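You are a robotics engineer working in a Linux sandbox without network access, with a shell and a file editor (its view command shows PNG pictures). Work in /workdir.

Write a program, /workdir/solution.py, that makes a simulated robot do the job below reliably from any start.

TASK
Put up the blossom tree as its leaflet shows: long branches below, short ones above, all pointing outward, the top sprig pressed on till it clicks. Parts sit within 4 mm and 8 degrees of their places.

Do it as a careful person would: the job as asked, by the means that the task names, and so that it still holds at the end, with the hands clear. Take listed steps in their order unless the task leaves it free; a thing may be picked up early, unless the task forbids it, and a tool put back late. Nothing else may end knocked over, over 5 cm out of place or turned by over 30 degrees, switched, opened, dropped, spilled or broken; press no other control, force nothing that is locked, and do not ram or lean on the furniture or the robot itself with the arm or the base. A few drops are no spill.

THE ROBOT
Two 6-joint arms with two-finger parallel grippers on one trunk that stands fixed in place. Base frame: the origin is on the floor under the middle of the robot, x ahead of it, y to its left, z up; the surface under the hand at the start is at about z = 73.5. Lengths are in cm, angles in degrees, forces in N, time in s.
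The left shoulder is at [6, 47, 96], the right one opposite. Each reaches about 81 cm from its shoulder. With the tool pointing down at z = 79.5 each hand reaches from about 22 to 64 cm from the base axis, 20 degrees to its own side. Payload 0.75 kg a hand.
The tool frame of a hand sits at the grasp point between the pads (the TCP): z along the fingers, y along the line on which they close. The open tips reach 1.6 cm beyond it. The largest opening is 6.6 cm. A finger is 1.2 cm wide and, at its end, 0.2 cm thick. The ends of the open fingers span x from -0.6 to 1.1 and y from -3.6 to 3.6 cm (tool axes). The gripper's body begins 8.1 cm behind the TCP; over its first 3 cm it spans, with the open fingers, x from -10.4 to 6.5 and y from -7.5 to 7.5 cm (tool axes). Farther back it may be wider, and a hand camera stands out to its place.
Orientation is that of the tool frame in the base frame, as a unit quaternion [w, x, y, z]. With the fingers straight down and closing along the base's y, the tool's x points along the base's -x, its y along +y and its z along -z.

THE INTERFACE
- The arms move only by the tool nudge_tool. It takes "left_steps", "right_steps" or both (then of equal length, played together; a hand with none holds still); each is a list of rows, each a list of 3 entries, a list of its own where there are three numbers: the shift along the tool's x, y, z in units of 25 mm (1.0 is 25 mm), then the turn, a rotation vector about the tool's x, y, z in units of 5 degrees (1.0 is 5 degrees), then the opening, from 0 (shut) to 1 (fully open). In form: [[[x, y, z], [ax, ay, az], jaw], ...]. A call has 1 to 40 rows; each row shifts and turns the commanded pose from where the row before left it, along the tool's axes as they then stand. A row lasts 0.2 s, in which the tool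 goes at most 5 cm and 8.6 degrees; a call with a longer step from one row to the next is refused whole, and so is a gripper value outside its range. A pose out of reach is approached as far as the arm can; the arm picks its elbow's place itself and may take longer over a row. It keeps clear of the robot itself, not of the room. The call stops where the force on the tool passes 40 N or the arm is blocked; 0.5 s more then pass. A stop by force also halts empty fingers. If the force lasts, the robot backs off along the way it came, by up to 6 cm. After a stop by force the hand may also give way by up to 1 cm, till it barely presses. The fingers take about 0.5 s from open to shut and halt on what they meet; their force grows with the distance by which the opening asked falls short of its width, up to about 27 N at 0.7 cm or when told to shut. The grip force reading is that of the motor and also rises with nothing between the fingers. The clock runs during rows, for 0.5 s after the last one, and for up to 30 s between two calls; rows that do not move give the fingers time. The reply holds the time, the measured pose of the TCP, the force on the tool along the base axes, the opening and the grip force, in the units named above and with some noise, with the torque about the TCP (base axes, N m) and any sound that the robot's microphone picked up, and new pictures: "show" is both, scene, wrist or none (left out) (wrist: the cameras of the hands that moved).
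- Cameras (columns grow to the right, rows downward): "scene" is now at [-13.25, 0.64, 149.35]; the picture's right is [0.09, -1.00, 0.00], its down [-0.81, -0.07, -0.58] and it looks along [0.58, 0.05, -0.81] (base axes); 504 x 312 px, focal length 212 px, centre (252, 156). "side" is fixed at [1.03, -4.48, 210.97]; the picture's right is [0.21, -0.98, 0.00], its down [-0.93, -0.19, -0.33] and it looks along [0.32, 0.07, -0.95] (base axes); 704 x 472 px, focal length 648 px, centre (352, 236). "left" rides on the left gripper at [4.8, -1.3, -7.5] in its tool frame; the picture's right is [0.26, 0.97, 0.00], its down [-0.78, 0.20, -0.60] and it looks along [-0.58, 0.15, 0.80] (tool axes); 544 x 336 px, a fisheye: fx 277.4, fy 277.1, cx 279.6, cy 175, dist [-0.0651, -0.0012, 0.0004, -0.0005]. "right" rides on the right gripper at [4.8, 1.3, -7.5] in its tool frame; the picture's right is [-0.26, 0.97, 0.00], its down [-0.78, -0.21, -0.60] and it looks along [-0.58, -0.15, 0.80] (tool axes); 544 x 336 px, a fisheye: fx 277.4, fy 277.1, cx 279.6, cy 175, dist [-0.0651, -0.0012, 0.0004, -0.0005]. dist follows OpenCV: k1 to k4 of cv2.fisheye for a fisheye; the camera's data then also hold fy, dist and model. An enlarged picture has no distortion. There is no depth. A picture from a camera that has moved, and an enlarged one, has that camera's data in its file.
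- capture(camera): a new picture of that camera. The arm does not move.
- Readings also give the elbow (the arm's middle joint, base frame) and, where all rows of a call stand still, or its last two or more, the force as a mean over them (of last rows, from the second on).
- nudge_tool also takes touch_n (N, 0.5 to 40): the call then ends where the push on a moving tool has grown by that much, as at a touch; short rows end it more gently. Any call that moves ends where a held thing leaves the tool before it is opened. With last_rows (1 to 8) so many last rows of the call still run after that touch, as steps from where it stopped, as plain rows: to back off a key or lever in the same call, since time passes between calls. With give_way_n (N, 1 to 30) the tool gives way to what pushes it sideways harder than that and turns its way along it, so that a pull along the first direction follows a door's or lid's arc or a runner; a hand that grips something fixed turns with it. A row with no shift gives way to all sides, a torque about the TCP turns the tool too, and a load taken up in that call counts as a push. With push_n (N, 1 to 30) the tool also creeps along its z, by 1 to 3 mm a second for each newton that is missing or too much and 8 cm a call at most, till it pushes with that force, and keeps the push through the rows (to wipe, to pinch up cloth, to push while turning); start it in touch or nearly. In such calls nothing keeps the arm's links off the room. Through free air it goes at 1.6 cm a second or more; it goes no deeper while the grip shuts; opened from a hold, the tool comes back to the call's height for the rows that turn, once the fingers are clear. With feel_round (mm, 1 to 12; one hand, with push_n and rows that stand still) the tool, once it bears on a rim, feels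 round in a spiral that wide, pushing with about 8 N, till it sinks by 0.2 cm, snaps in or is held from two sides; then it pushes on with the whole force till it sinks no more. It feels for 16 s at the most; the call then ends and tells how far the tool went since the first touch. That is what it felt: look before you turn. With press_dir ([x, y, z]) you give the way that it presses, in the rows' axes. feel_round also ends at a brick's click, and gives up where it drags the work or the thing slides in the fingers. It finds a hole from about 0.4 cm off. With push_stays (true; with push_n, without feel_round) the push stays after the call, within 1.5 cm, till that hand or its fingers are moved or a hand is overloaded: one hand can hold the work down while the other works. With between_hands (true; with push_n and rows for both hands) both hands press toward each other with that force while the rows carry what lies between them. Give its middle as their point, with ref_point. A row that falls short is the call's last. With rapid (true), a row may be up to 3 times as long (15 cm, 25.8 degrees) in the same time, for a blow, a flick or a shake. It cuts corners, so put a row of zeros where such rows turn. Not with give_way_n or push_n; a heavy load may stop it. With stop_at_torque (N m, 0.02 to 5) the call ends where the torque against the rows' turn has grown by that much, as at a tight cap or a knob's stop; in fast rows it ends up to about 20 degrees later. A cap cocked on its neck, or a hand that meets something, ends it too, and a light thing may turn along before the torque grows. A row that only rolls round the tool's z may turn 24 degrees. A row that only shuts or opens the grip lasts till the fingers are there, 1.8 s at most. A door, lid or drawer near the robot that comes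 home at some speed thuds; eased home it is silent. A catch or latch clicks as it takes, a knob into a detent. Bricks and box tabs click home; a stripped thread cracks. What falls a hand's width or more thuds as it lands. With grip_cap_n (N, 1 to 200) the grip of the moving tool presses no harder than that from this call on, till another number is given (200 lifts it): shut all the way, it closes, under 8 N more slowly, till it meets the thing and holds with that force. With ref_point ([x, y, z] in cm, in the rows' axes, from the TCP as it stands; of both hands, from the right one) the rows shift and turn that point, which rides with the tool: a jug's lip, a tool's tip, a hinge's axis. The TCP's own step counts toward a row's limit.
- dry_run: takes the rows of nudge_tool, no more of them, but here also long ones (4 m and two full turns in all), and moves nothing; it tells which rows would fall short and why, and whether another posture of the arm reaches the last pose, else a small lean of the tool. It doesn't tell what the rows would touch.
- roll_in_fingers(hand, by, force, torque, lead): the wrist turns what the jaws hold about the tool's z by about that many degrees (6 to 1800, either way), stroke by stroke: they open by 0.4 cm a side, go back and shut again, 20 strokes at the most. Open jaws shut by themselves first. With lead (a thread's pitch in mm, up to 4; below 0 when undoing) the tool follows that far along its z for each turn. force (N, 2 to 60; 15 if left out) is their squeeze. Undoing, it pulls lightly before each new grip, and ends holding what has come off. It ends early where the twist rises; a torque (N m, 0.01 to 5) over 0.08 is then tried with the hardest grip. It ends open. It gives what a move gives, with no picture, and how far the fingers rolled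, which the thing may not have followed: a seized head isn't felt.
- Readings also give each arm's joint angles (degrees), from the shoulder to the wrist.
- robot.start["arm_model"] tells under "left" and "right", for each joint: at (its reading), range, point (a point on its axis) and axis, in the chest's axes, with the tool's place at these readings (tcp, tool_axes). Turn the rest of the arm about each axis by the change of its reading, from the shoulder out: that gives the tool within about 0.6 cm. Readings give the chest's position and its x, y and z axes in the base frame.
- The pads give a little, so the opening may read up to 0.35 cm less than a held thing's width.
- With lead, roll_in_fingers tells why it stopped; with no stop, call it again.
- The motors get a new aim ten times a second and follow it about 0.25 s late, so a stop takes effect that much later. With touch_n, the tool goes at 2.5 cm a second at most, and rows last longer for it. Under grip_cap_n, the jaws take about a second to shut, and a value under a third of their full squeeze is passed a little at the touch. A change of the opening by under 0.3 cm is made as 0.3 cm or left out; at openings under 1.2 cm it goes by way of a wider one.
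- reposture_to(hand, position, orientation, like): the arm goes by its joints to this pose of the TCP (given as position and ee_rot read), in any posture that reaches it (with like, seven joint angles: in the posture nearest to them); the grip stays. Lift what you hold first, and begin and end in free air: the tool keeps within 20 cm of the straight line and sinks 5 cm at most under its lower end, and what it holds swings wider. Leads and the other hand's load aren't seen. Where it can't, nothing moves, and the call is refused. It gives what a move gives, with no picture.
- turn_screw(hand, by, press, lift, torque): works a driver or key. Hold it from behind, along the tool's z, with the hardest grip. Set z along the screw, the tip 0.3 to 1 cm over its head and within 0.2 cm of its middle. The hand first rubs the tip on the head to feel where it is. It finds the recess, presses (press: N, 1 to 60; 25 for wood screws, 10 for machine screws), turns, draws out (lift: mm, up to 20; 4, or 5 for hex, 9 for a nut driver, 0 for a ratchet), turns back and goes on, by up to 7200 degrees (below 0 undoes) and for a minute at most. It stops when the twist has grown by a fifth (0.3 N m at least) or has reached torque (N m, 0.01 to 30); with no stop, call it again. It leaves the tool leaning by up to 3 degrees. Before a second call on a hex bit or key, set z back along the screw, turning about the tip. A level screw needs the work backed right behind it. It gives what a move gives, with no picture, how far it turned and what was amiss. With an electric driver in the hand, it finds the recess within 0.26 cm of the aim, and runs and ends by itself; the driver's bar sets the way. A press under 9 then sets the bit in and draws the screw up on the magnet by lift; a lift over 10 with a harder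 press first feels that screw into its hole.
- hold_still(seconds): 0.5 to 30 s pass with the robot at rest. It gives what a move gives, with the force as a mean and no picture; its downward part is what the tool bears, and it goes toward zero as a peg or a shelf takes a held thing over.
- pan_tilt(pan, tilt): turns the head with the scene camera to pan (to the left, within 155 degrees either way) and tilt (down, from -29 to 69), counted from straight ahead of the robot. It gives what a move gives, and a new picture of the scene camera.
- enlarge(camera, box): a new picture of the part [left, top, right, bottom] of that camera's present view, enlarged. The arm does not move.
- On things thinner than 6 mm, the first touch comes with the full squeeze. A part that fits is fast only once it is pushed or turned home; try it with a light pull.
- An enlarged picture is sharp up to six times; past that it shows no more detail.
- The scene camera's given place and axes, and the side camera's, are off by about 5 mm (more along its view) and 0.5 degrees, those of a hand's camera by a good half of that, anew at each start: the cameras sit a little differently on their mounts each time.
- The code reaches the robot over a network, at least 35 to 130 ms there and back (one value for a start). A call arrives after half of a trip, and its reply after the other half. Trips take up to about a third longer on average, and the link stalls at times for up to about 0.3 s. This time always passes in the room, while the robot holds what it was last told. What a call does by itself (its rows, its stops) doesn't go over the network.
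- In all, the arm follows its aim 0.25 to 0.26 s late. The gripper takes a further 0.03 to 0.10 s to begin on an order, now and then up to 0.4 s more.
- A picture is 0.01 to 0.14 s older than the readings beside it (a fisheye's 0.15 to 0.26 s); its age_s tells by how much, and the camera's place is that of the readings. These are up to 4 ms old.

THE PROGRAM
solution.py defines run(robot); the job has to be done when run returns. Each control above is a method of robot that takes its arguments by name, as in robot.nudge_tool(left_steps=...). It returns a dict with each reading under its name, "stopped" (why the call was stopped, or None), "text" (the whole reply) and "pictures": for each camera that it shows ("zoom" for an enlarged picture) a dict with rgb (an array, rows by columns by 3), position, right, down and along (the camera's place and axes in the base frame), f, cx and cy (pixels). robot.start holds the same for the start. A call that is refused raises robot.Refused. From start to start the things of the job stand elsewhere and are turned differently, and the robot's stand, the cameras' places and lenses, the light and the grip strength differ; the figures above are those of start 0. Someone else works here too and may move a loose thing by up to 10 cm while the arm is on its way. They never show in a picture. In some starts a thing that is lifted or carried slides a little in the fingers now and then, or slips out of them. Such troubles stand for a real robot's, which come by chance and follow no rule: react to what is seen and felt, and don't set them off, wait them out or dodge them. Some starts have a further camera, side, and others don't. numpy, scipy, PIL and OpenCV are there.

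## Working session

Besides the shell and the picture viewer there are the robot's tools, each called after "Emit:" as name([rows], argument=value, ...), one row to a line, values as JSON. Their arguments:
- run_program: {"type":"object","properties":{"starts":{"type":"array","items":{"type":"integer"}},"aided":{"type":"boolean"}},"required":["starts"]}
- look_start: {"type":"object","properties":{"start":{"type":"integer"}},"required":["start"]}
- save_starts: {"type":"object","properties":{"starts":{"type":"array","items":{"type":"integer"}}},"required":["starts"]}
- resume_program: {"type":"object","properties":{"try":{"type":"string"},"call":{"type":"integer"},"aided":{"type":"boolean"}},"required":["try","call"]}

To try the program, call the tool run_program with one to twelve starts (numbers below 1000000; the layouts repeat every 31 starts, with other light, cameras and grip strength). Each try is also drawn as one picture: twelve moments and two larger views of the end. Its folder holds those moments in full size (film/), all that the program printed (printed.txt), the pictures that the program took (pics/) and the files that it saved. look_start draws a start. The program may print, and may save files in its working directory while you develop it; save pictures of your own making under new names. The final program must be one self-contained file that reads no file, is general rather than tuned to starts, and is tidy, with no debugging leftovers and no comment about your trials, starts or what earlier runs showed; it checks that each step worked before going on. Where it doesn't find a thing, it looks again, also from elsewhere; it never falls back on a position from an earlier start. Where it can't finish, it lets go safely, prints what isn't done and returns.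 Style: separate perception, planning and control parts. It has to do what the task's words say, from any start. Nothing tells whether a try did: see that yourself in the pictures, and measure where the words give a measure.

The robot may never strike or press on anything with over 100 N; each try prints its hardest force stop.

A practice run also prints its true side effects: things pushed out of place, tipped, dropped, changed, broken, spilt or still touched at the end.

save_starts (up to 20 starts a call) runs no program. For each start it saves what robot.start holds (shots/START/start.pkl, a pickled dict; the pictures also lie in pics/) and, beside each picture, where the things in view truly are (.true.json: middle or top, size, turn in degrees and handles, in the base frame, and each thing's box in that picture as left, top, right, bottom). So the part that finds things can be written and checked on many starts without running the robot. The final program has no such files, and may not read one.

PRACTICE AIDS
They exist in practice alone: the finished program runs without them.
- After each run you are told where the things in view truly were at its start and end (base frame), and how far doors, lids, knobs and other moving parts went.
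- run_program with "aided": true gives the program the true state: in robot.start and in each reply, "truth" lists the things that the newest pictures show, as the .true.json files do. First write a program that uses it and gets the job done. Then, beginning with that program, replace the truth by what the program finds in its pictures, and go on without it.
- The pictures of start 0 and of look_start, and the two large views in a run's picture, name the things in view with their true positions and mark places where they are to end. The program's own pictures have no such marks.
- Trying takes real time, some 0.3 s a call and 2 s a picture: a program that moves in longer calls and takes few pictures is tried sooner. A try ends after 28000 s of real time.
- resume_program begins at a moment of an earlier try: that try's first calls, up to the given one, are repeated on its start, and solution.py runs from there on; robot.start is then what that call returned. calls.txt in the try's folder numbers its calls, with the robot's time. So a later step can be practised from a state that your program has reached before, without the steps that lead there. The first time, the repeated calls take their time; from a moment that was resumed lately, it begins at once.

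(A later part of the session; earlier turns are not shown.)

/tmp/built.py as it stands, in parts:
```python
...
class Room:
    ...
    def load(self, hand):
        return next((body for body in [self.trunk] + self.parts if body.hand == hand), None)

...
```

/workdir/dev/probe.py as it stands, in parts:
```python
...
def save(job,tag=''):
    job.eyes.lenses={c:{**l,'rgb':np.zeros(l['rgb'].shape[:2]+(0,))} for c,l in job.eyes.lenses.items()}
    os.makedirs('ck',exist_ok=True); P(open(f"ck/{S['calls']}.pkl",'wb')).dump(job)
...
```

```bash
cd /workdir && sed -n 425,480p runs/063_start450/calls.txt | tr '\n' ';'; echo; tail -75 runs/064_start450/log.txt | cut -c1-190 | head -50
```

```text
425 719.2 s nudge_tool;426 720.4 s nudge_tool;427 721.7 s nudge_tool;428 722.5 s reposture_to;429 729.0 s nudge_tool;430 735.8 s nudge_tool;431 736.9 s pan_tilt;432 737.0 s enlarge;433 737.0 s enlarge;434 737.1 s enlarge;435 737.2 s enlarge;436 737.3 s enlarge;437 737.3 s enlarge;438 737.4 s enlarge;439 737.5 s enlarge;440 737.5 s enlarge;441 744.9 s nudge_tool;442 744.9 s enlarge;443 746.8 s nudge_tool;444 746.9 s enlarge;445 749.7 s nudge_tool;446 749.8 s enlarge;447 751.6 s nudge_tool;448 751.7 s enlarge;449 755.0 s nudge_tool;450 755.0 s enlarge;451 757.5 s nudge_tool;452 757.5 s enlarge;453 760.6 s nudge_tool;454 760.7 s enlarge;455 762.4 s nudge_tool;456 762.4 s enlarge;457 764.3 s nudge_tool;458 764.4 s enlarge;459 766.4 s nudge_tool;460 766.5 s enlarge;461 768.8 s nudge_tool;462 769.6 s reposture_to;463 774.3 s nudge_tool;464 775.4 s pan_tilt;465 775.5 s enlarge;466 775.5 s enlarge;467 775.6 s enlarge;468 775.7 s enlarge;469 775.8 s enlarge;470 775.9 s enlarge;471 775.9 s enlarge;472 776.0 s enlarge;473 776.1 s enlarge;474 781.6 s nudge_tool;475 781.7 s enlarge;476 786.7 s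 nudge_tool;477 786.7 s enlarge;478 790.8 s nudge_tool;479 790.9 s enlarge;480 794.7 s nudge_tool;
[464 824s] seats [0.]
[464 824s] takes 6.1
[464 824s] hand_over short site2 [  30   24   84   48   52 -112] [  63   38   51  -28   62 -119]
[464 824s]  anchor right [-0.05  0.18 -0.3   0.27  0.11 -0.21]
[465 826s]  park left
[465 826s]   anchor left [-0.08  0.11 -0.21  0.01  0.06  0.11]
[469 841s]  anchor left [-0.19 -0.01  0.17  0.05 -0.11 -0.11]
[473 848s]  obs l:sh 14/16 r:sh 4/5 -> short 0.18cm 0.6d 
[474 849s]  slide come_up [ 0.32  0.25 -0.4 ] 0.6d F [-0.4, -1.2, 3.2]
[475 851s]  settle 0.58 0.6d -> 0.17 0.2d in 1
[476 853s]  slide come_up [ 0.07 -0.09 -0.01] 0.2d F [-6.3, 12.2, -2.1]
[477 856s]  shut left 1.29 9.9
[478 857s]  shut left 1.15 30.8
[483 861s]  obs r:sh 18/20 l:sh 14/15 s:sh 0/0 -> short 0.55cm 11.5d 
[483 861s] ---- step short cpu 133
[483 861s] seats [0.]
[483 861s] best_put 3.4
[483 861s] takes 9.0
[483 861s] insert short  [ 62  48  62  96 -49   2]
[483 861s]  anchor left [-0.24 -0.41  0.72  0.32 -0.53 -0.14]
[491 883s]  obs l:sh 13/14 r:sh 14/14 s:sh 0/0 l:tr 58/75 r:tr 63/80 s:tr 32/39 -> short 0.07cm 4.2d  trunk 0.03cm 0.1d 
[491 883s]  offset [-0.15  0.29  3.04] [4.3 0.3 0.7] F [-1.5, 0.7, 2.3]
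[491 883s]  fix short 
[491 883s]   enter short 
[495 886s]    obs l:sh 13/14 r:sh 15/15 s:sh 0/0 l:tr 54/69 r:tr 63/78 s:tr 39/48 -> short 0.03cm 0.4d  trunk 0.01cm 0.1d 
[495 886s]    offset [-0.12  0.12  2.8 ] [ 0.3 -0.1  0.3] F [0.7, -3.0, 2.6]
[498 892s]    settle 0.13 0.4d -> 0.11 0.4d in 2
[502 894s]    obs l:sh 9/11 r:sh 11/12 s:sh 0/0 l:tr 48/64 r:tr 61/76 s:tr 44/55 -> short 0.02cm 0.1d  trunk 0.01cm 0.1d 
[502 894s]    offset [ 0.03 -0.02  1.19] [ 0.  -0.3  0. ] F [-0.3, 0.4, 1.8]
[503 897s]   part_from short 
[508 900s]   obs l:tr 42/57 r:tr 60/77 s:tr 45/56 -> trunk 0.01cm 0.1d 
[508 900s]   obs l:sh 8/9 r:sh 11/12 s:sh 8/9 -> short 0.11cm 1.7d 
[508 900s]   offset [-0.04 -0.01  0.02] [ 0.1  1.7 -0.1] F None
[508 900s] ---- step sprig cpu 138
[508 900s] seats [0. 0. 0. 0.]
[508 900s] pick_up sprig right site0 cost 1.1
[508 900s]  anchor right [ 0.03  0.01  0.02 -0.01 -0.03  0.06]
[511 912s]  obs r:sp 11/11 -> sprig 0.13cm 0.6d 
[512 914s]  settle 0.23 0.2d -> 0.23 0.2d in 0
[513 916s]  slide come_up [0.12 0.01 0.05] 0.4d F [-5.0, -1.2, 3.8]
[514 919s]  shut right 1.66 10.0
[515 921s]  shut right 1.66 9.4
[516 923s]  measure sprig
[518 923s]   obs r:sp 5/8 s:sp 8/9 -> sprig 0.08cm 1.0d 
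[518 923s] ---- step sprig cpu 145
[518 923s] seats [0. 0. 0. 0.]
[518 923s] best_put 1.3
[518 923s] insert sprig  [ 57  50  48 -59  85 -85]
[518 923s]  anchor right [ 0.13  0.22 -0.44 -0.4  -0.07  0.48]
[519 924s]  park left
```

```bash
cd /workdir && sed -n 1,175p src/m_skills.py
```

```text
from l_plan import *

PARKED = {hand: inverse(hand, frame([30, 46 * SIDE[hand], 110], [0.2, 0, -1], [-1, 0, 0]))[0] for hand in HANDS}
IN_HAND, SLID = spread(0.1, 1.5), spread([0.6, 0.6, 0.05], [0.3, 0.3, 3])
PRESS_FORCES = (5, 9, 13, 17, 21, 25, 29)


def grip_force(model, grasp):
    """Blossoms, and the sprig's thin cap, are held lightly."""
    return LIGHT_GRIP if grasp.rough or model is SPRIG else FULL_GRIP


class Moves:
    """Moves the arms through the room, and the hands' cameras to where they see."""

    def __init__(self, robot):
        self.room = Room()
        self.robot = Link(robot, self.room)
        self.arms = {hand: Arm(self.robot, self.room, hand) for hand in HANDS}
        self.eyes, self.planner = Eyes(self.robot, self.room), Planner(self.room)

    def reach(self, hand, opening=0.0):
        room, load, bounds = self.room, self.room.load(hand), None
        span, A = room.belief.span(("joints", hand)), np.zeros((6, len(room.belief.cov)))
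        A[:, span] = jacobian(hand, room.posture(hand), room.tool(hand)[:3, 3])
        margin = np.clip(2 * room.belief.doubt(A)[0] - 1.5, 0, 3)
        if load:
            middle, edge = apply(room.belief.value[load], [load.model.shape.middle]), room.place(room.board)[0, 3] - BOARD_HALF[0]
            load, bounds = carry(room.belief.value[load], load.model.shape.balls), lambda T: apply(T, middle)[..., 0, 0] - edge + SAFE_GAP
        return Reach(hand, room.obstacles(hand), max(opening, room.openings[hand]), load, bounds, margin)

    def in_the_way(self, hand, postures):
        """Whether the other arm stands too near to these postures."""
        room, load = self.room, self.room.load(hand)
        load = load and carry(room.belief.value[load], load.model.shape.balls)
        return Reach(hand, room.limbs([OTHER[hand]]), FULL_OPENING, load).gap(np.array(postures), 5.0).min() < 3

    def route(self, hand, q, opening=0.0):
        arm = self.arms[hand]
        if arm.adrift:
            arm.anchor()
        return self.reach(hand, opening).route(arm.q, q)

    def run(self, hand, path, rest=1):
        """Follow a route; an arm that stalls on the way, as it may with a straight wrist, sets out anew."""
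        arm, loaded, goal = self.arms[hand], self.room.load(hand), path[-1]
        for _ in range(3):
            arm.follow(path, 0.7 if loaded else 1.0, rest, corners=True)
            self.room.belief.loosen(("joints", hand), np.full(6, np.radians(0.05) * min(travel(path[0], goal) / 30, 1)))
            if self.emptied(hand):
                raise Setback(f"the {loaded.model.name} has slipped out of the {hand} hand")
            if apart(arm.tool, forward(hand, goal))[0] < 2 and np.abs(arm.q - goal).max() < 0.3:
                return
            arm.adrift = True
            if abs(arm.q[4]) > 0.1 or not (path := self.route(hand, goal, arm.asked)):
                break
        raise Setback(f"the {hand} arm did not get where it was sent")

    def emptied(self, hand):
        return self.room.load(hand) and self.room.openings[hand] < 0.25

    def go(self, hand, q, opening=0.0, also=()):
        """Bring an arm to a posture; the other one is parked first if it stands in the way of it, or of the postures to come."""
        self.arms[hand].anchor()
        idle = not self.room.load(OTHER[hand])
        path = None if idle and self.in_the_way(hand, [q, *also]) else self.route(hand, q, opening)
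        if path is None and idle:
            self.park(OTHER[hand])
            path = self.route(hand, q, opening)
        if path is None:
            raise Setback(f"the {hand} arm finds no free way")
        self.run(hand, path)

    def park(self, hand):
        if travel(self.arms[hand].q, PARKED[hand]) > 5:
            path = self.route(hand, PARKED[hand])
            if path is None:
                raise Setback(f"the {hand} arm finds no way back")
            self.run(hand, path)

    def swing_aside(self):
        """Raise both hands from where they start, and swing them out of the view."""
        for hand, arm in self.arms.items():
            arm.anchor()
            raised = nearest_posture(hand, shift(z=max(0, 108 - arm.tool[2, 3])) @ arm.tool, arm.q)
            arm.follow([arm.q, raised, PARKED[hand]], corners=True)

    def retreat(self, hand):
        """Take a hand straight out of a tight spot: upward with a load, else the way its fingers point."""
        arm, load = self.arms[hand], self.room.load(hand)
        if not load and arm.asked == 0:
            arm.grip(self.room.openings[hand] + PLAY)
        reach = self.reach(hand)
        if reach.gap(arm.q) < 0.8:
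            goals = [shift(z=LIFT) @ arm.tool, shift(z=LIFT / 2) @ arm.tool @ shift(z=-BACK / 2), arm.tool @ shift(z=-BACK)]
            paths = [line(hand, arm.q, goal) for goal in goals]
            gains = [reach.gap(path[1:]).mean() - 9 * (not in_range(path[-1], 2)) for path in paths] + np.eye(3)[0 if load else 2] * 0.3
            if gains.max() > reach.gap(arm.q):
                arm.follow(paths[gains.argmax()], free=False)

    def face(self, hand, points, used, **options):
        """Bring a hand's camera to where it sees the points from a new side, which is added to those used."""
        room, arm = self.room, self.arms[hand]
        reach = self.reach(hand, FULL_OPENING)
        for q in reach.viewpoints(arm.q, points, room.obstacles(hand), used, **options):
            path = self.route(hand, q, FULL_OPENING)
            if path:
                arm.asked = FULL_OPENING if reach.gap(arm.q) > 1 else arm.asked
                self.run(hand, path, rest=2)
                used.append(unit(self.eyes.eye(hand)[:3, 3] - points.mean(0)))
                return True
        return False

    def marks(self, body):
        return apply(self.room.place(body), LANDMARKS[body.model.name])

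    def shoot(self, cameras, centre, radius):
        return [view for camera in cameras for view in self.eyes.shoot(camera, centre, radius)]

    def picture(self, cameras, body):
        shape = body.model.shape
        return self.shoot(cameras, self.room.middle(body), 0.5 * (shape.high - shape.low).max() + 2.5)


class Skills(Moves):
    """Picks parts up, passes them from hand to hand, lays them down, and sets them in."""

    def come_up(self, hand, body, grasp, q):
        """Go to a posture a little way off a thing, and come up to it under the camera's eye."""
        room, arm, pads = self.room, self.arms[hand], apply(inv(grasp.tool), grasp.point)
        arm.asked = grasp.width + PLAY
        self.go(hand, q, arm.asked, [nearest_posture(hand, room.place(body) @ grasp.tool, q)])
        views = self.picture([hand] + [body.hand] * bool(body.hand), body)
        if not self.eyes.track(views, {body: spread(0.2, 1.5)}) and max(self.eyes.presence(views, body, paint) for paint in (None, "bloom")) < 0.5:
            raise Setback(f"the {body.model.name} is not where it was")
        goal = room.place(body) @ grasp.tool
        far, angle = apart(arm.tool, goal @ shift(z=-BACK), pads)
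        if far > 1.5 or angle > 12:
            raise Setback(f"the {body.model.name} has moved")
        arm.slide(goal @ shift(z=-2.4))
        arm.settle(goal @ shift(z=-2.4), -goal[:3, 2], pads, 0.2)
        arm.slide(goal, free=False, slack=0.8)

    def poke(self, pick):
        """Push a lying part along with the fingertips; where it really ends has to be seen afterwards."""
        arm, body = self.arms[pick.hand], pick.body
        body.sure = False
        self.come_up(pick.hand, body, pick.grasp, pick.posture)
        arm.slide(pose(p=pick.stroke) @ arm.tool, 0.4, free=False, slack=2.0)
        self.room.belief.put(body, pick.end, spread([2, 2, 0.3], [10, 10, 25]))
        arm.slide(arm.tool @ shift(z=-BACK), 1.0, free=False, slack=2.0)

    def fetch(self, hand, body, grasp, q, gently=False):
        """Come up to a thing and shut the fingers on it; a gentle grip that keeps ending too wide will do as a rough one."""
        room, arm = self.room, self.arms[hand]
        self.come_up(hand, body, grasp, q)
        held = arm.pinch(LIGHT_GRIP if gently else grip_force(body.model, grasp))
        widest = max(grasp.width, KNOB_WIDTH - 0.2) + 0.25 if gently else grasp.width + 0.6
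        if gently and held >= widest and len(self.planner.missed(body)) > 1:
            grasp = grasp._replace(width=held, rough=True)
        if not (0.4 < held if grasp.rough else 0.45 * grasp.width < held < widest):
            self.let_go(hand, grasp)
            raise Setback(f"the fingers missed the {body.model.name}")
        if not body.hand:
            room.belief.value[body] = pose(p=-arm.tool[:3, 1] * apply(inv(arm.tool) @ room.place(body), grasp.point)[1]) @ room.place(body)
        room.belief.hand_to(body, hand, room.joints)
        room.belief.loosen(body, spread(0.3, 8) if grasp.rough else spread(0.15, 4), grasp.point)
        body.grasp, body.failures = grasp, 0

    def let_go(self, hand, grasp):
        arm = self.arms[hand]
        if body := self.room.load(hand):
            self.room.belief.hand_to(body, None, self.room.joints)
        arm.grip(grasp.width + PLAY)
        arm.slide(arm.tool @ shift(z=-BACK), 1.0, free=False, slack=2.0)
```

```bash
cd /workdir && sed -n 345,430p runs/063_start450/calls.txt | sed 's/ s / /; s/nudge_tool/N/; s/enlarge/e/; s/reposture_to/RP/' | tr '\n' ';'; echo; ls runs/063_start450/pics | grep png | awk -F_ '$1>380 && $1<470' | tr '\n' ' '; grep -n "pick_up\|hand_over\|Setback\|insert " runs/064_start450/log.txt | cut -c1-150
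```

```text
345 599.7 e;346 601.4 N;347 603.2 N;348 606.2 N;349 607.3 N;350 608.5 N;351 610.3 N;352 610.4 e;353 610.4 e;354 610.5 e;355 611.7 RP;356 620.4 N;357 624.2 N;358 624.3 e;359 624.4 e;360 624.5 e;361 626.6 N;362 626.7 e;363 626.8 e;364 626.9 e;365 628.6 N;366 630.4 N;367 632.2 N;368 634.0 N;369 635.7 N;370 635.9 e;371 636.0 e;372 636.1 e;373 638.6 N;374 640.8 N;375 642.6 N;376 642.6 e;377 642.7 e;378 642.8 e;379 645.4 RP;380 648.7 N;381 648.8 e;382 650.4 N;383 652.2 N;384 655.2 N;385 656.4 N;386 658.1 N;387 658.2 e;388 658.3 e;389 659.6 RP;390 664.6 N;391 672.9 N;392 679.9 N;393 680.0 e;394 680.1 e;395 680.2 e;396 682.2 N;397 682.3 e;398 682.4 e;399 682.4 e;400 683.9 N;401 685.6 N;402 687.4 N;403 689.2 N;404 690.9 N;405 691.0 e;406 691.1 e;407 691.2 e;408 694.1 N;409 695.5 N;410 697.2 N;411 697.3 e;412 697.4 e;413 697.5 e;414 699.4 RP;415 705.9 N;416 705.9 e;417 707.6 N;418 709.3 N;419 712.6 N;420 713.8 N;421 715.5 N;422 715.6 e;423 715.7 e;424 716.8 RP;425 719.2 N;426 720.4 N;427 721.7 N;428 722.5 RP;429 729.0 N;430 735.8 N;
385_zoom.png 386_zoom.png 394_zoom.png 395_zoom.png 396_zoom.png 400_zoom.png 401_zoom.png 402_zoom.png 404_zoom.png 405_zoom.png 406_zoom.png 412_zoom.png 413_zoom.png 414_zoom.png 419_zoom.png 420_zoom.png 421_zoom.png 424_zoom.png 430_zoom.png 431_zoom.png 437_zoom.png 438_zoom.png 439_zoom.png 441_zoom.png 442_zoom.png 443_zoom.png 449_zoom.png 450_zoom.png 451_zoom.png 455_zoom.png 456_zoom.png 457_zoom.png 460_zoom.png 466_zoom.png 467_zoom.png 41:[73 178s] pick_up trunk right site0 cost 0.2
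48:[81 200s]  slide pick_up [-0.43 -0.01  0.14] 0.8d F [-0.2, 0.0, -6.7]
54:[83 200s] insert trunk  [22 32 84 75 28 91]
70:[106 224s] pick_up short right site1 cost 24.2
100:[144 320s] pick_up long left site0 cost 2.8
115:[159 350s] insert long  [ 46  52  42  12  59 157]
137:[184 383s] pick_up long left site2 cost 2.8
149:[194 400s] insert long  [41 57 42 35 34 41]
166:[218 429s] pick_up long left site3 cost 2.1
178:[228 450s] insert long  [ 56  49  53   8  34 -93]
196:[256 490s] pick_up long left site0 cost 11.2
211:[272 519s] hand_over long site1 [  33   51   97  109   81 -130] [ 44  34  73  34  64 -42]
223:[289 547s] hand_over long site0 [31 38 81 97 64 13] [ 38  20 111 134  36 -15]
236:[304 571s] hand_over long site3 [41 28 80 67 45  1] [25 29 78 65 71 36]
249:[321 596s] insert long  [ 18  46 104 137  75 -89]
266:[342 620s] pick_up short left site1 cost 4.9
278:[353 639s] hand_over short site2 [  52   31  102    6  -38 -101] [ 24  35  78  70  76 -22]
290:[370 666s] insert short  [  36   29   78    3   34 -135]
307:[396 700s] pick_up short right site1 cost 4.8
319:[407 723s] hand_over short site2 [  69   38   93 -126   24    8] [  20   32   95 -111  -79   94]
332:[424 759s] insert short  [ 52  53  38  10  42 -77]
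352:[452 799s] pick_up short right site1 cost 6.2
364:[464 824s] hand_over short site2 [  30   24   84   48   52 -112] [  63   38   51  -28   62 -119]
380:[483 861s] insert short  [ 62  48  62  96 -49   2]
397:[508 900s] pick_up sprig right site0 cost 1.1
409:[518 923s] insert sprig  [ 57  50  48 -59  85 -85]
```

```bash
cd /workdir && cat > dev/q.py <<'EOF'
import json, numpy as np
from PIL import Image
d='runs/063_start450/pics/'
names=['460_zoom','466_zoom','467_zoom']
ims=[Image.open(d+n+'.png').convert('RGB') for n in names]
ims=[i.resize((int(i.width*420/i.height),420)) for i in ims]
W=sum(i.width for i in ims); o=Image.new('RGB',(W,420)); x=0
for i in ims: o.paste(i,(x,0)); x+=i.width
o.save('/tmp/a.png')
for n in names:
    j=json.load(open(d+n+'.json')); print(n,{k:(np.round(v,2).tolist() if not isinstance(v,str) else v) for k,v in j.items()})
EOF
dev/py dev/q.py; sed -n 175,260p src/m_skills.py; sed -n 350,364p runs/064_start450/log.txt | cut -c1-170
```

```text
460_zoom {'position': [23.24, -15.3, 82.41], 'right': [0.8, 0.55, -0.25], 'down': [0.26, 0.06, 0.96], 'along': [0.55, -0.83, -0.09], 'f': 616.4, 'cx': 236.7, 'cy': 487.2, 'age_s': 0.23}
466_zoom {'position': [24.7, -18.37, 82.4], 'right': [0.8, 0.54, -0.25], 'down': [0.26, 0.07, 0.96], 'along': [0.54, -0.84, -0.08], 'f': 484.3, 'cx': 236.0, 'cy': 386.6, 'age_s': 0.22}
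467_zoom {'position': [-12.53, -0.92, 150.38], 'right': [-0.11, -0.99, 0.0], 'down': [-0.73, 0.08, -0.68], 'along': [0.68, -0.08, -0.73], 'f': 1920.0, 'cx': -269.5, 'cy': -160.5, 'age_s': 0.03}
        arm.slide(arm.tool @ shift(z=-BACK), 1.0, free=False, slack=2.0)

    def squeeze(self, body):
        self.arms[body.hand].grip(0, grip_force(body.model, body.grasp))

    def draw_out(self, body):
        """Ease a lightly held peg out of its hole; held off its axis it would wedge, so then it is rocked on the way."""
        room, hand, name = self.room, body.hand, body.model.name
        arm, start, axis = self.arms[hand], room.place(body), unit(np.cross(UP, body.grasp.point)) * (norm(body.grasp.point[:2]) > 0.5)
        sway = 0.25 * norm(axis) * unit((arm.tool[:3, 3] - SHOULDER[hand]) * [1, 1, 0])
        try:
            for heights in np.linspace(0, DEPTH[name] + 1.4, 121 if axis.any() else 11)[1:].reshape(5, -1):
                phases = 2 * np.pi * np.linspace(0, 1, len(heights) + 1)[1:]
                rocked = [moved(np.eye(4), np.r_[height * UP, axis * np.radians(2 + 3 * np.sin(2 * phase))], TIPS[name] + UP)
                          for height, phase in zip(heights, phases)]
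                tools = [pose(p=sway * np.sin(3 * phase)) @ start @ T @ inv(room.belief.value[body]) for T, phase in zip(rocked, phases)]
                arm.glide(along(hand, arm.q, tools), tools[-1], 1.3, free=False)
            self.squeeze(body)
            self.measure(body)
            if room.plugged(body):
                raise Setback(f"the {name} sticks in its hole")
        except Setback:
            if room.plugged(body):
                arm.relax()
                body.sure = False
                self.let_go(hand, body.grasp)
            raise

    def pick_up(self, pick):
        arm, body, plugged = self.arms[pick.hand], pick.body, self.room.plugged(pick.body)
        self.planner.misses.append((self.room.middle(body), pick.grasp.site))
        body.sure = False
        self.fetch(pick.hand, body, pick.grasp, pick.posture, gently=plugged)
        if plugged:
            self.draw_out(body)
        else:
            arm.slide(shift(z=LIFT) @ arm.tool, 0.8, rest=2, free=False, slack=1.5)
            self.measure(body)
        self.planner.misses.pop()

    def measure(self, body):
        """Learn how a part lies in the hand: with that hand's camera, and with the other's if that is not enough."""
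        hand, used = body.hand, []
        for attempt in range(4):
            if self.emptied(hand):
                break
            helped = attempt > 0 and self.face(OTHER[hand], self.marks(body), used, rise=(0, 80))
            if attempt > 0 and not helped:
                self.go(hand, self.planner.waiting_place(body))
            body.sure = self.eyes.track(self.picture([OTHER[hand]] * helped + [hand, "scene"], body), {body: IN_HAND})
            if body.sure:
                return
        raise Setback(f"the {body.model.name} can't be made out in the hand")

    def hand_over(self, body, grasp, offered, poised):
        giver, taker, given = body.hand, OTHER[body.hand], body.grasp
        self.go(giver, offered)
        self.fetch(taker, body, grasp, nearest_posture(taker, self.room.place(body) @ grasp.tool @ shift(z=-BACK), poised))
        body.sure = False
        self.let_go(giver, given)
        if not self.eyes.track(self.picture([giver, taker, "scene"], body), {body: 2 * IN_HAND}):
            self.measure(body)
        body.sure = True

    def lay_down(self, body):
        room, hand = self.room, body.hand
        self.go(hand, self.planner.resting_place(body))
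        self.eyes.track(self.picture([hand, "scene"], body), {body: IN_HAND})
        arm, fingers = self.arms[hand], carry(room.tool(hand), gripper(body.grasp.width + PLAY).balls)
        drop = min(room.floor_gap(body.model, room.place(body)[None])[0], (fingers[:, 2] - fingers[:, 3]).min() - BOARD_TOP)
        arm.slide(shift(z=-drop) @ arm.tool, free=False, slack=LIFT)
        body.sure = False
        self.let_go(hand, body.grasp)

    def slide_tree(self, pick, move):
        """Slide the pot over the board, holding it by the trunk; the soft arm trails, and is led on by as much."""
        room, arm = self.room, self.arms[pick.hand]
        seat, height = inv(room.place(room.pot)) @ room.place(room.trunk), room.place(room.pot)[2, 3]
        self.fetch(pick.hand, room.trunk, pick.grasp, pick.posture)
        try:
            goal = move @ arm.tool
            arm.slide(goal, 0.4, free=False, slack=4.0)
            arm.slide(pose(p=(goal - arm.tool)[:3, 3] * [0.8, 0.8, 0]) @ goal, 0.4, free=False, slack=6.0)
        finally:
            arm.relax()
            self.let_go(pick.hand, pick.grasp)
[452 799s] ---- step short cpu 130
[452 799s] seats [0.]
[452 799s] pick_up short right site1 cost 6.2
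[452 799s]  anchor right [0.07 0.   0.   0.   0.   0.06]
[456 813s]  obs r:sh 17/19 -> short 0.20cm 0.6d 
[458 816s]  settle 0.30 0.3d -> 0.08 0.1d in 1
[459 818s]  slide come_up [-0.06  0.02  0.1 ] 0.2d F [-7.4, -1.5, 2.3]
[460 821s]  shut right 0.7 22.9
[461 822s]  shut right 0.7 22.6
[462 824s]  measure short
[464 824s]   obs r:sh 3/4 s:sh 6/6 -> short 0.11cm 1.1d 
[464 824s] ---- step short cpu 132
[464 824s] seats [0.]
[464 824s] takes 6.1
[464 824s] hand_over short site2 [  30   24   84   48   52 -112] [  63   38   51  -28   62 -119]
```

View /tmp/a.png

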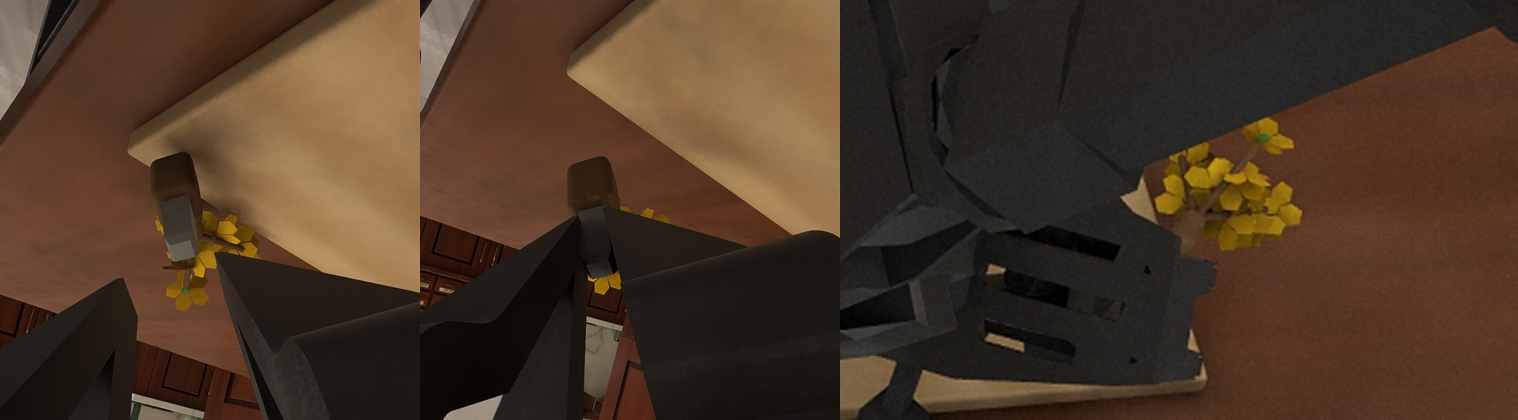

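```bash
cd /workdir && cat > solution.py <<'EOF'
def run(robot):
    print(robot.start["text"][:900])
    r = robot.pan_tilt(pan=-25, tilt=65)
    for t in r.get("truth", []):
        print(str(t)[:160])
EOF
cat dev/probe.py | head -120
```

```text
# instrumentation for practice runs: log file, overlays, checkpoints
import sys,os,time,pickle,io,traceback
import numpy as np, cv2
import n_job as K
from n_job import *
np.set_printoptions(precision=2,suppress=True,linewidth=200)
CENTRE={'long':[5.3,0,2.35],'short':[2.95,-.3,2.2],'sprig':[0,0,3.6],'trunk':[0,0,8.35],'pot':[0,0,2.7]}
S=dict(calls=0,t=0,n=0,truth=None,lengths=None,depth=0,reply=None)
def tilt_of(T): return np.degrees(np.arccos(np.clip(T[2, 2], -1, 1)))
def log(*a):
    with open('log.txt','a') as f: print(f"[{S['calls']} {S['t']:.0f}s]"+' '*S['depth'],*a,file=f)
class Spy:
    def __init__(s,robot): s._r=robot; s.start=robot.start; s.Refused=robot.Refused
    def __getattr__(s,name):
        def call(**k):
            try: r=getattr(s._r,name)(**k)
            except s.Refused as e: S['calls']+=1; log('!! refused',name,e); raise
            S['calls']+=1; S['t']=r.get('time_s',S['t'])
            if r.get('truth'): S['truth']=r['truth']['things'] if isinstance(r['truth'],dict) else r['truth']
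            if 'time_s' in r and name!='enlarge': S['reply']=r
            odd=[l for l in r['text'].splitlines() if l.startswith('heard')]
            if r['stopped'] or any('heard' in l for l in odd): log('!!',name,r['stopped'],' | '.join(odd)[:300])
            return r
        return call
def draw(v,T,model,im=None,col=(255,0,255)):
    if im is None: im=v.smooth[:,:,::-1].astype(np.uint8).copy()
    X=model.outline(inv(T)[:3,3],3/v.scale)[0]; Y=apply(T,X); Y=Y[Y[:,2]>3]
    for u in v.pixel(Y): cv2.circle(im,(int(round(u[0])),int(round(u[1]))),0,col,-1)
    return im
def overlay(room,views,bodies,good,tag,poses=None):
    ims=[]
    for v in views:
        im=v.smooth[:,:,::-1].astype(np.uint8).copy()
        for b in bodies:
            if room.known(b): draw(v,inv(room.belief.camera(v))@room.belief.place(b,v.joints),b.model,im,(255,0,255) if b in good else (255,255,0))
        ims.append(im if len(views)==1 and v.camera=='scene' else cv2.resize(im,(int(im.shape[1]*440/im.shape[0]),440),interpolation=cv2.INTER_AREA))
    if ims: os.makedirs('ov',exist_ok=True); cv2.imwrite(f"ov/{S['calls']:04d}_{tag}.jpg",np.hstack(ims),[cv2.IMWRITE_JPEG_QUALITY,88])
def versus(body,T):
    if not S['truth']: return ''
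    c=apply(T,CENTRE[body.model.name]); ts=[t for t in S['truth'] if body.model.name in t['name']]
    if not ts: return ''
    t=min(ts,key=lambda t:norm(c-t['centre'])); return f"truth d{c-t['centre']} tilt {tilt_of(T):.1f}|{t['tilt']} yaw {yaw_of(T):.1f}|{t['yaw']}"
_trace=Belief.trace
def trace(self,pairs,*a):
    out=_trace(self,pairs,*a)
    if S['lengths'] is None: S['lengths']=' '.join(f"{p[0].camera[0]}:{p[1].model.name[:2]} {l[0]:.0f}/{l[1]:.0f}" for p,l in zip(pairs,out[1]))
    return out
Belief.trace=trace
_vinit=View.__init__
def vinit(self,*a): _vinit(self,*a); self.args=a
View.__init__=vinit
def frozen(eyes,*a):
    f=io.BytesIO(); P(f).dump((eyes.room,a)); return f.getvalue()
def dump(state,views,tag):
    if S.get('offline'): return
    os.makedirs('dump',exist_ok=True)
    pickle.dump((state,[({**v.args[0],'rgb':cv2.imencode('.png',v.args[0]['rgb'])[1]},*v.args[1:]) for v in views]),open(f"dump/{S['calls']:04d}_{tag}.pkl",'wb'))
def undump(file):
    class U(pickle.Unpickler):
        def persistent_load(s,k): return MODELS[k]
    state,views=pickle.load(open(file,'rb')); room,a=U(io.BytesIO(state)).load(); E=Eyes.__new__(Eyes); E.room=room; S['offline']=True
    return E,[View({**v[0],'rgb':cv2.imdecode(v[0]['rgb'],1)},*v[1:]) for v in views],a
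_observe=Eyes.observe
def observe(self,views,*bodies):
    R=self.room; before=[R.place(b) for b in bodies]; S['lengths']=None; state=frozen(self,*bodies); out=_observe(self,views,*bodies)
    if len(out)<len(bodies) and not S.get('quiet'): dump(state,views,'lost')
    if not S.get('quiet'):
        log('obs',S['lengths'],'->',' '.join(f"{b.model.name} {apart(R.place(b),T,b.model.shape.middle)[0]:.2f}cm {apart(R.place(b),T)[1]:.1f}d {versus(b,R.place(b))}" if b in out else f'{b.model.name} LOST' for b,T in zip(bodies,before)))
        overlay(R,views,bodies,out,'_'.join(b.model.name for b in bodies))
    return out
Eyes.observe=observe
_find=Eyes.find_parts
def find_parts(self,views,*a,**k):
    R=self.room; old=[b for b in R.parts if b.sure]; dump(frozen(self,*a),views,'parts'); S['quiet']=True; _find(self,views,*a,**k); S['quiet']=False; new=[b for b in R.parts if b not in old or not b.sure]
    log('parts',' '.join(f"{b.model.name[:2]}{R.middle(b).round().astype(int)[:2]}/{tilt_of(R.place(b)):.0f}{'' if b.sure else '?'}" for b in (new if not a else [b for b in new if norm(R.middle(b)-a[0])<10])),f'sure {sum(b.sure for b in R.parts)} of {len(R.parts)}')
    overlay(R,views,R.parts+([] if a else [R.pot,R.trunk]),[b for b in R.parts if b.sure],'parts')
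Eyes.find_parts=find_parts
def short(a):
    if isinstance(a,Body): return a.model.name
    if isinstance(a,Model): return a.name
    if isinstance(a,Grasp): return f'site{a.site}'+'R'*a.rough
    if isinstance(a,Pick): return f'{short(a.body)} {a.hand} {short(a.grasp)} cost {a.cost:.1f}'
    if isinstance(a,set): return str([m.name for m in a])
    if isinstance(a,np.ndarray): return str(np.degrees(a).round().astype(int)) if a.shape==(6,) else ''
    return f'{a:.1f}' if isinstance(a,float) else str(a) if isinstance(a,(str,int,np.integer)) else ''
def traced(cls,*names):
    for name in names:
        def wrap_(f,name=name):
            def g(self,*a,**k):
                log(name,*[short(x) for x in a]); S['depth']+=1
                try: return f(self,*a,**k)
                finally: S['depth']-=1
            return g
        if hasattr(cls,name): setattr(cls,name,wrap_(getattr(cls,name)))
_settle=Arm.settle
def settle(self,goal,away,point,*a,**k):
    e=apart(self.tool,goal,point); n=S['calls']; _settle(self,goal,away,point,*a,**k); f=apart(self.tool,goal,point); log(f"settle {e[0]:.2f} {e[1]:.1f}d -> {f[0]:.2f} {f[1]:.1f}d in {S['calls']-n}")
Arm.settle=settle
_slide=Arm.slide
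def slide(self,goal,*a,**k):
    try: _slide(self,goal,*a,**k)
    finally:
        e=apart(self.tool,goal)
        if e[0]>.45 or sys._getframe(1).f_code.co_name=='come_up' and 'free' in k: log('slide',sys._getframe(1).f_code.co_name,apply(inv(goal),self.tool[:3,3]),f'{e[1]:.1f}d F',S['reply'][self.hand+'_ft_force'])
Arm.slide=slide
_grip=Arm.grip
def grip(self,opening,*a,**k):
    out=_grip(self,opening,*a,**k)
    if opening==0: log('shut',self.hand,out,S['reply'][self.hand+'_gripper_force'])
    return out
Arm.grip=grip
_compare=Skills.compare
def compare(self,body,seat):
    out=_compare(self,body,seat); R=self.room; d=inv(R.place(R.host(body.model))@seat)@R.place(body)
    log('offset',self.offset(body,seat),np.degrees(rotvec(d[:3,:3])).round(1),'F',body.hand and S['reply'][body.hand+'_ft_force']); return out
Skills.compare=compare
_follow=Arm.follow
def follow(self,*a,**k):
    _follow(self,*a,**k)
    if k.get('force'): log('press',k['force'][1][2],'F',S['reply'][self.hand+'_ft_force'],self.tool[:3,3])
```

Emit:
resume_program(try="063_start450", call=425, aided=true)

```text
start 450: the program ran to its end; ended at 720 s after 1 calls; force stops 0; side effects: mai branch4 on the floor; picture: runs/065_start450/film.png
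truly, at the start (base frame, cm): blue glazed pot middle [61.3, -14.6, 77.1], turned -23.0 degrees; tree trunk middle [40.4, -10.2, 82.7], turned 11.0 degrees; long branch middle [36.0, 16.6, 78.8], turned 88.0 degrees; long branch middle [46.0, 20.8, 75.6], turned 103.0 degrees; long branch middle [54.4, 16.0, 78.8], turned 88.0 degrees; long branch middle [54.8, 27.9, 75.1], turned -36.0 degrees; short branch middle [32.6, -30.0, 76.3], turned -29.0 degrees; short branch middle [52.8, 1.7, 76.4], turned 86.0 degrees; short branch middle [36.7, 1.3, 76.4], turned 38.0 degrees; top sprig middle [50.9, -32.1, 75.2], turned -26.0 degrees; blossom tree work board middle [60.9, -4.1, 75.4], turned -92.0 degrees
truly, at the end (base frame, cm): blue glazed pot middle [52.0, -9.2, 77.1], turned -23.0 degrees; tree trunk middle [52.0, -9.2, 85.0], turned -24.0 degrees; long branch middle [48.3, 0.5, 86.4], turned 111.0 degrees; long branch middle [61.7, -5.5, 87.2], turned 21.0 degrees; long branch middle [55.7, -19.0, 86.6], turned -69.0 degrees; long branch middle [42.2, -12.9, 87.4], turned -159.0 degrees; short branch middle [14.1, -47.2, 1.4], turned -41.0 degrees; short branch middle [52.7, -3.3, 92.3], turned 86.0 degrees; short branch middle [57.3, -11.9, 91.5], turned -24.0 degrees; top sprig middle [50.9, -32.1, 75.2], turned -26.0 degrees; blossom tree work board middle [60.9, -4.1, 75.4], turned -92.0 degrees; blossom tree leaflet middle [80.8, -4.7, 87.7], turned -92.0 degrees
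truly, parts that move: red gift box left front ear turns from 90 (shut) to 0 (open) degrees: -0 at the start, -0 to -0 on the way, -0 at the end; red gift box front wall turns from 90 (shut) to 0 (open) degrees: 0 at the start, 0 to 0 on the way, 0 at the end; red gift box right front ear turns from 90 (shut) to 0 (open) degrees: -0 at the start, -0 to -0 on the way, -0 at the end
: [46.74, 4.06, 96.36]
left_ee_rot: [0.549, 0.82, 0.126, 0.102]
left_ft_force: [-0.3, 0.7, -1.2]
left_ft_torque: [0.0, -0.06, 0.02]
left_grip_width: 6.55
left_gripper_force: 0.2
left_joint angles: [36.3, 25.1, 0.0, 98.9, 102.4, 32.3, 149.1]
left_elbow: [20.61, 36.31, 120.6]
right_position: [29.76, -18.39, 90.42]
right_ee_rot: [0.365, 0.25, 0.871, -0.214]
right_ft_force: [0.9, 2.3, -0.3]
right_ft_torque: [-0.02, 0.0, 0.02]
right_grip_width: 0.0
right_gripper_force: 24.7
right_joint angles: [71.6, 24.0, 0.0, 102.3, 137.2, -84.8, -60.1]
right_elbow: [11.6, -30.3, 121.0]
right joints allow a turn about the tool's z of: [230.0, -110.0]
chest position: [-0.0, 0.0, 95.99]
chest axes: [[1.0, 0.0, 0.0], [0.0, 1.0, 0.0], [0.0, 0.0, 1.0]]
head pan, tilt: [-6.4, 46.9]
heard: thud
stopped in row 5 (right hand): the held thing left the tool; the commanded pose is now the mea
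{'name': 'blue glazed pot', 'centre': [52.0, -9.2, 77.1], 'size': [11.7, 11.7, 5.4], 'yaw': -23.0, 'tilt': 0, 'foot_top_z': [74.4, 79.8]}
{'name': 'tree trunk', 'centre': [52.0, -9.2, 85.0], 'size': [9.1, 9.1, 16.7], 'yaw': -24.0, 'tilt': 0, 'foot_top_z': [76.7, 93.4]}
{'name': 'long branch', 'centre': [48.3, 0.5, 86.4], 'size': [12.0, 6.3, 8.7], 'yaw': 111.0, 'tilt': 2, 'foot_top_z': [81.9, 90.9]}
{'name': 'long branch', 'centre': [61.7, -5.5, 87.2], 'size': [12.0, 6.3, 8.7], 'yaw': 21.0, 'tilt': 2, 'foot_top_z': [82.7, 91.7]}
{'name': 'long branch', 'centre': [55.7, -19.0, 86.6], 'size': [12.0, 6.3, 8.7], 'yaw': -69.0, 'tilt': 2, 'foot_top_z': [82.1, 91.1]}
{'name': 'long branch', 'centre': [42.2, -12.9, 87.4], 'size': [12.0, 6.3, 8.7], 'yaw': -159.0, 'tilt': 2, 'foot_top_z': [82.8, 92.0]}
{'name': 'short branch', 'centre': [14.1, -47.2, 1.4], 'size': [7.3, 4.5, 8.4], 'yaw': -41.0, 'tilt': 44, 'foot_top_z': [-4.6, 7.5]}
{'name': 'short branch', 'centre': [52.7, -3.3, 92.3], 'size': [7.3, 4.5, 8.4], 'yaw': 86.0, 'tilt': 2, 'foot_top_z': [88.0, 96.6]}
{'name': 'short branch', 'centre': [57.3, -11.9, 91.5], 'size': [7.3, 4.5, 8.4], 'yaw': -24.0, 'tilt': 2, 'foot_top_z': [87.2, 95.8]}
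{'name': 'top sprig', 'centre': [50.9, -32.1, 75.2], 'size': [5.6, 2.2, 7.2], 'yaw': -26.0, 'tilt': 104, 'foot_top_z': [72.8, 77.7]}
{'name': 'blossom tree work board', 'centre': [60.9, -4.1, 75.4], 'size': [55.0, 62.0, 3.8], 'yaw': -92.0, 'tilt': 0, 'foot_top_z': [73.5, 77.3]}
{'name': 'blossom tree leaflet', 'centre': [80.8, -4.7, 87.7], 'size': [42.0, 19.3, 26.5], 'yaw': -92.0, 'tilt': 0, 'foot_top_z': [74.4, 100.9]}
```

```bash
cd /workdir && cp backup/solution_v14.py solution.py && grep -l "left the tool\|slipped out" runs/0[4-6]*/log.txt | wc -l; grep -h -B3 -A6 "left the tool" runs/061_start428/log.txt | cut -c1-200 | head -40
```

```text
19
```

```bash
cd /workdir && sed -n 120,200p dev/probe.py | cut -c1-220; grep -n "BOARD_HALF" src/*.py | cut -c1-190
```

```text
    if k.get('force'): log('press',k['force'][1][2],'F',S['reply'][self.hand+'_ft_force'],self.tool[:3,3])
Arm.follow=follow
_init=Setback.__init__
def init(self,*a): _init(self,*a); log('SETBACK',*a)
Setback.__init__=init
for _n in ('best_put','takes','seats','endangered'):
    def _w(f,n=_n):
        def g(self,*a,**k):
            t=time.process_time(); o=f(self,*a,**k)
            if n!='endangered' or o: log(n,f'{o[0]:.1f}' if n=='best_put' else f'{o.min():.1f}' if n=='takes' else [(b.model.name,self.room.middle(b).round()) for b in o] if n=='endangered' else np.array([x[0] for x in o
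            return o
        return g
    setattr(Planner,_n,_w(getattr(Planner,_n)))
MODELS={m.name:m for m in (POT,TRUNK,SPRIG,BOARD,LONG,SHORT)}
class P(pickle.Pickler):
    def persistent_id(s,o): return o.name if isinstance(o,Model) else 'robot' if type(o) is Link else None
def save(job,tag=''):
    job.eyes.lenses={c:{**l,'rgb':np.zeros(l['rgb'].shape[:2]+(0,))} for c,l in job.eyes.lenses.items()}
    os.makedirs('ck',exist_ok=True); P(open(f"ck/{S['calls']}.pkl",'wb')).dump(job)
def restore(file,robot=None):
    link=robot and Link(Spy(robot),None)
    class U(pickle.Unpickler):
        def persistent_load(s,k): return link if k=='robot' else MODELS[k]
    S['calls']=int(os.path.basename(file)[:-4]); J=U(open(file,'rb')).load()
    if link: link.room=J.room
    J.planner.misses=[m for m in J.planner.misses if isinstance(m,tuple)]
    return J
_command=Arm.command
def command(self,aims,pace=1.0,rest=0,**k):
    b=(self.aim.copy(),self.read.copy(),self.extra.copy(),S['t'])
    try: return _command(self,aims,pace,rest,**k)
    finally:
        F=S['reply'][self.hand+'_ft_force']
        if norm(F)>16: log('force',self.hand,F,sys._getframe(2).f_code.co_name)
        with open('cmds.pkl','ab') as f: pickle.dump(dict(hand=self.hand,aims=np.array(aims),aim0=b[0],read0=b[1],extra=b[2],t0=b[3],read=self.read.copy(),t=S['t'],call=S['calls'],rest=rest,by=sys._getframe(1).f_code.co_
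Arm.command=command
_anchor=Arm.anchor
def anchor(self): log('anchor',self.hand,np.degrees(self.extra)); _anchor(self)
Arm.anchor=anchor
traced(Moves,'park','retreat'); traced(Skills,'part_from','pick_up','measure','hand_over','insert','lay_down','fix','enter','draw_out','push_in','slide_tree','revisit','poke'); Planner.pokes_left=12; Planner.removals_lef
_advance=Job.advance
def advance(self): save(self); log('---- step',short(self.room.due()),f'cpu {time.process_time():.0f}'); _advance(self)
Job.advance=advance
def main(robot,resume=None,prepare=None):
    t0=time.time(); J=restore(resume,robot) if resume else Job(Spy(robot)); J.surveyed=False
    try:
        if not resume: J.swing_aside()
        if prepare: prepare(J)
        J.work(); print('DONE')
    except (Impasse,Setback) as e: print('Giving up',e); J.give_up()
    except Exception as e: log(traceback.format_exc()); print(repr(e))
    save(J); R=J.room
    print('off',' '.join('%.2f/%.1f'%(apart(T,PLACES[k][1])[0],tilt_of(T) if k==7 else apart(T,PLACES[k][1])[1]) for k,T in sorted(R.mounted.items())),'cpu',round(time.process_time()),'wall',round(time.time()-t0))
src/e_kit.py:3:TABLE_TOP, BOARD_TOP, BOARD_HALF = 73.5, 74.4, (31.0, 27.5)
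src/e_kit.py:69:    solids = [Solid([square(1, z) * [*BOARD_HALF, 1] for z in (TABLE_TOP - BOARD_TOP, 0)], "board", creases=False)]
src/e_kit.py:71:    return Model("board", solids, [block([0, 0, -2], [*BOARD_HALF, 2], 0, "board")])
src/g_world.py:288:        floor = np.where((np.abs(balls[..., :2]) < BOARD_HALF).all(-1), 0, TABLE_TOP - BOARD_TOP)
src/j_eyes.py:198:        t, (x, y) = np.linspace(-1, 1, 14), BOARD_HALF
src/l_plan.py:235:            swept, inside = carry(moves, balls), (BOARD_HALF - np.abs((inv(board) @ moves @ pot)[:, :2, 3])).min(1)
src/l_plan.py:303:        beyond = (np.abs(apply(inv(room.place(room.board)) @ end, shape.middle)[:2]) - BOARD_HALF).max()
src/l_plan.py:393:        on_board = (np.abs(apply(T, model.shape.balls[:, :3])[..., :2]) < np.array(BOARD_HALF) - 1.5).all((1, 2))
src/m_skills.py:28:            middle, edge = apply(room.belief.value[load], [load.model.shape.middle]), room.place(room.board)[0, 3] - BOARD_HALF[0]
```

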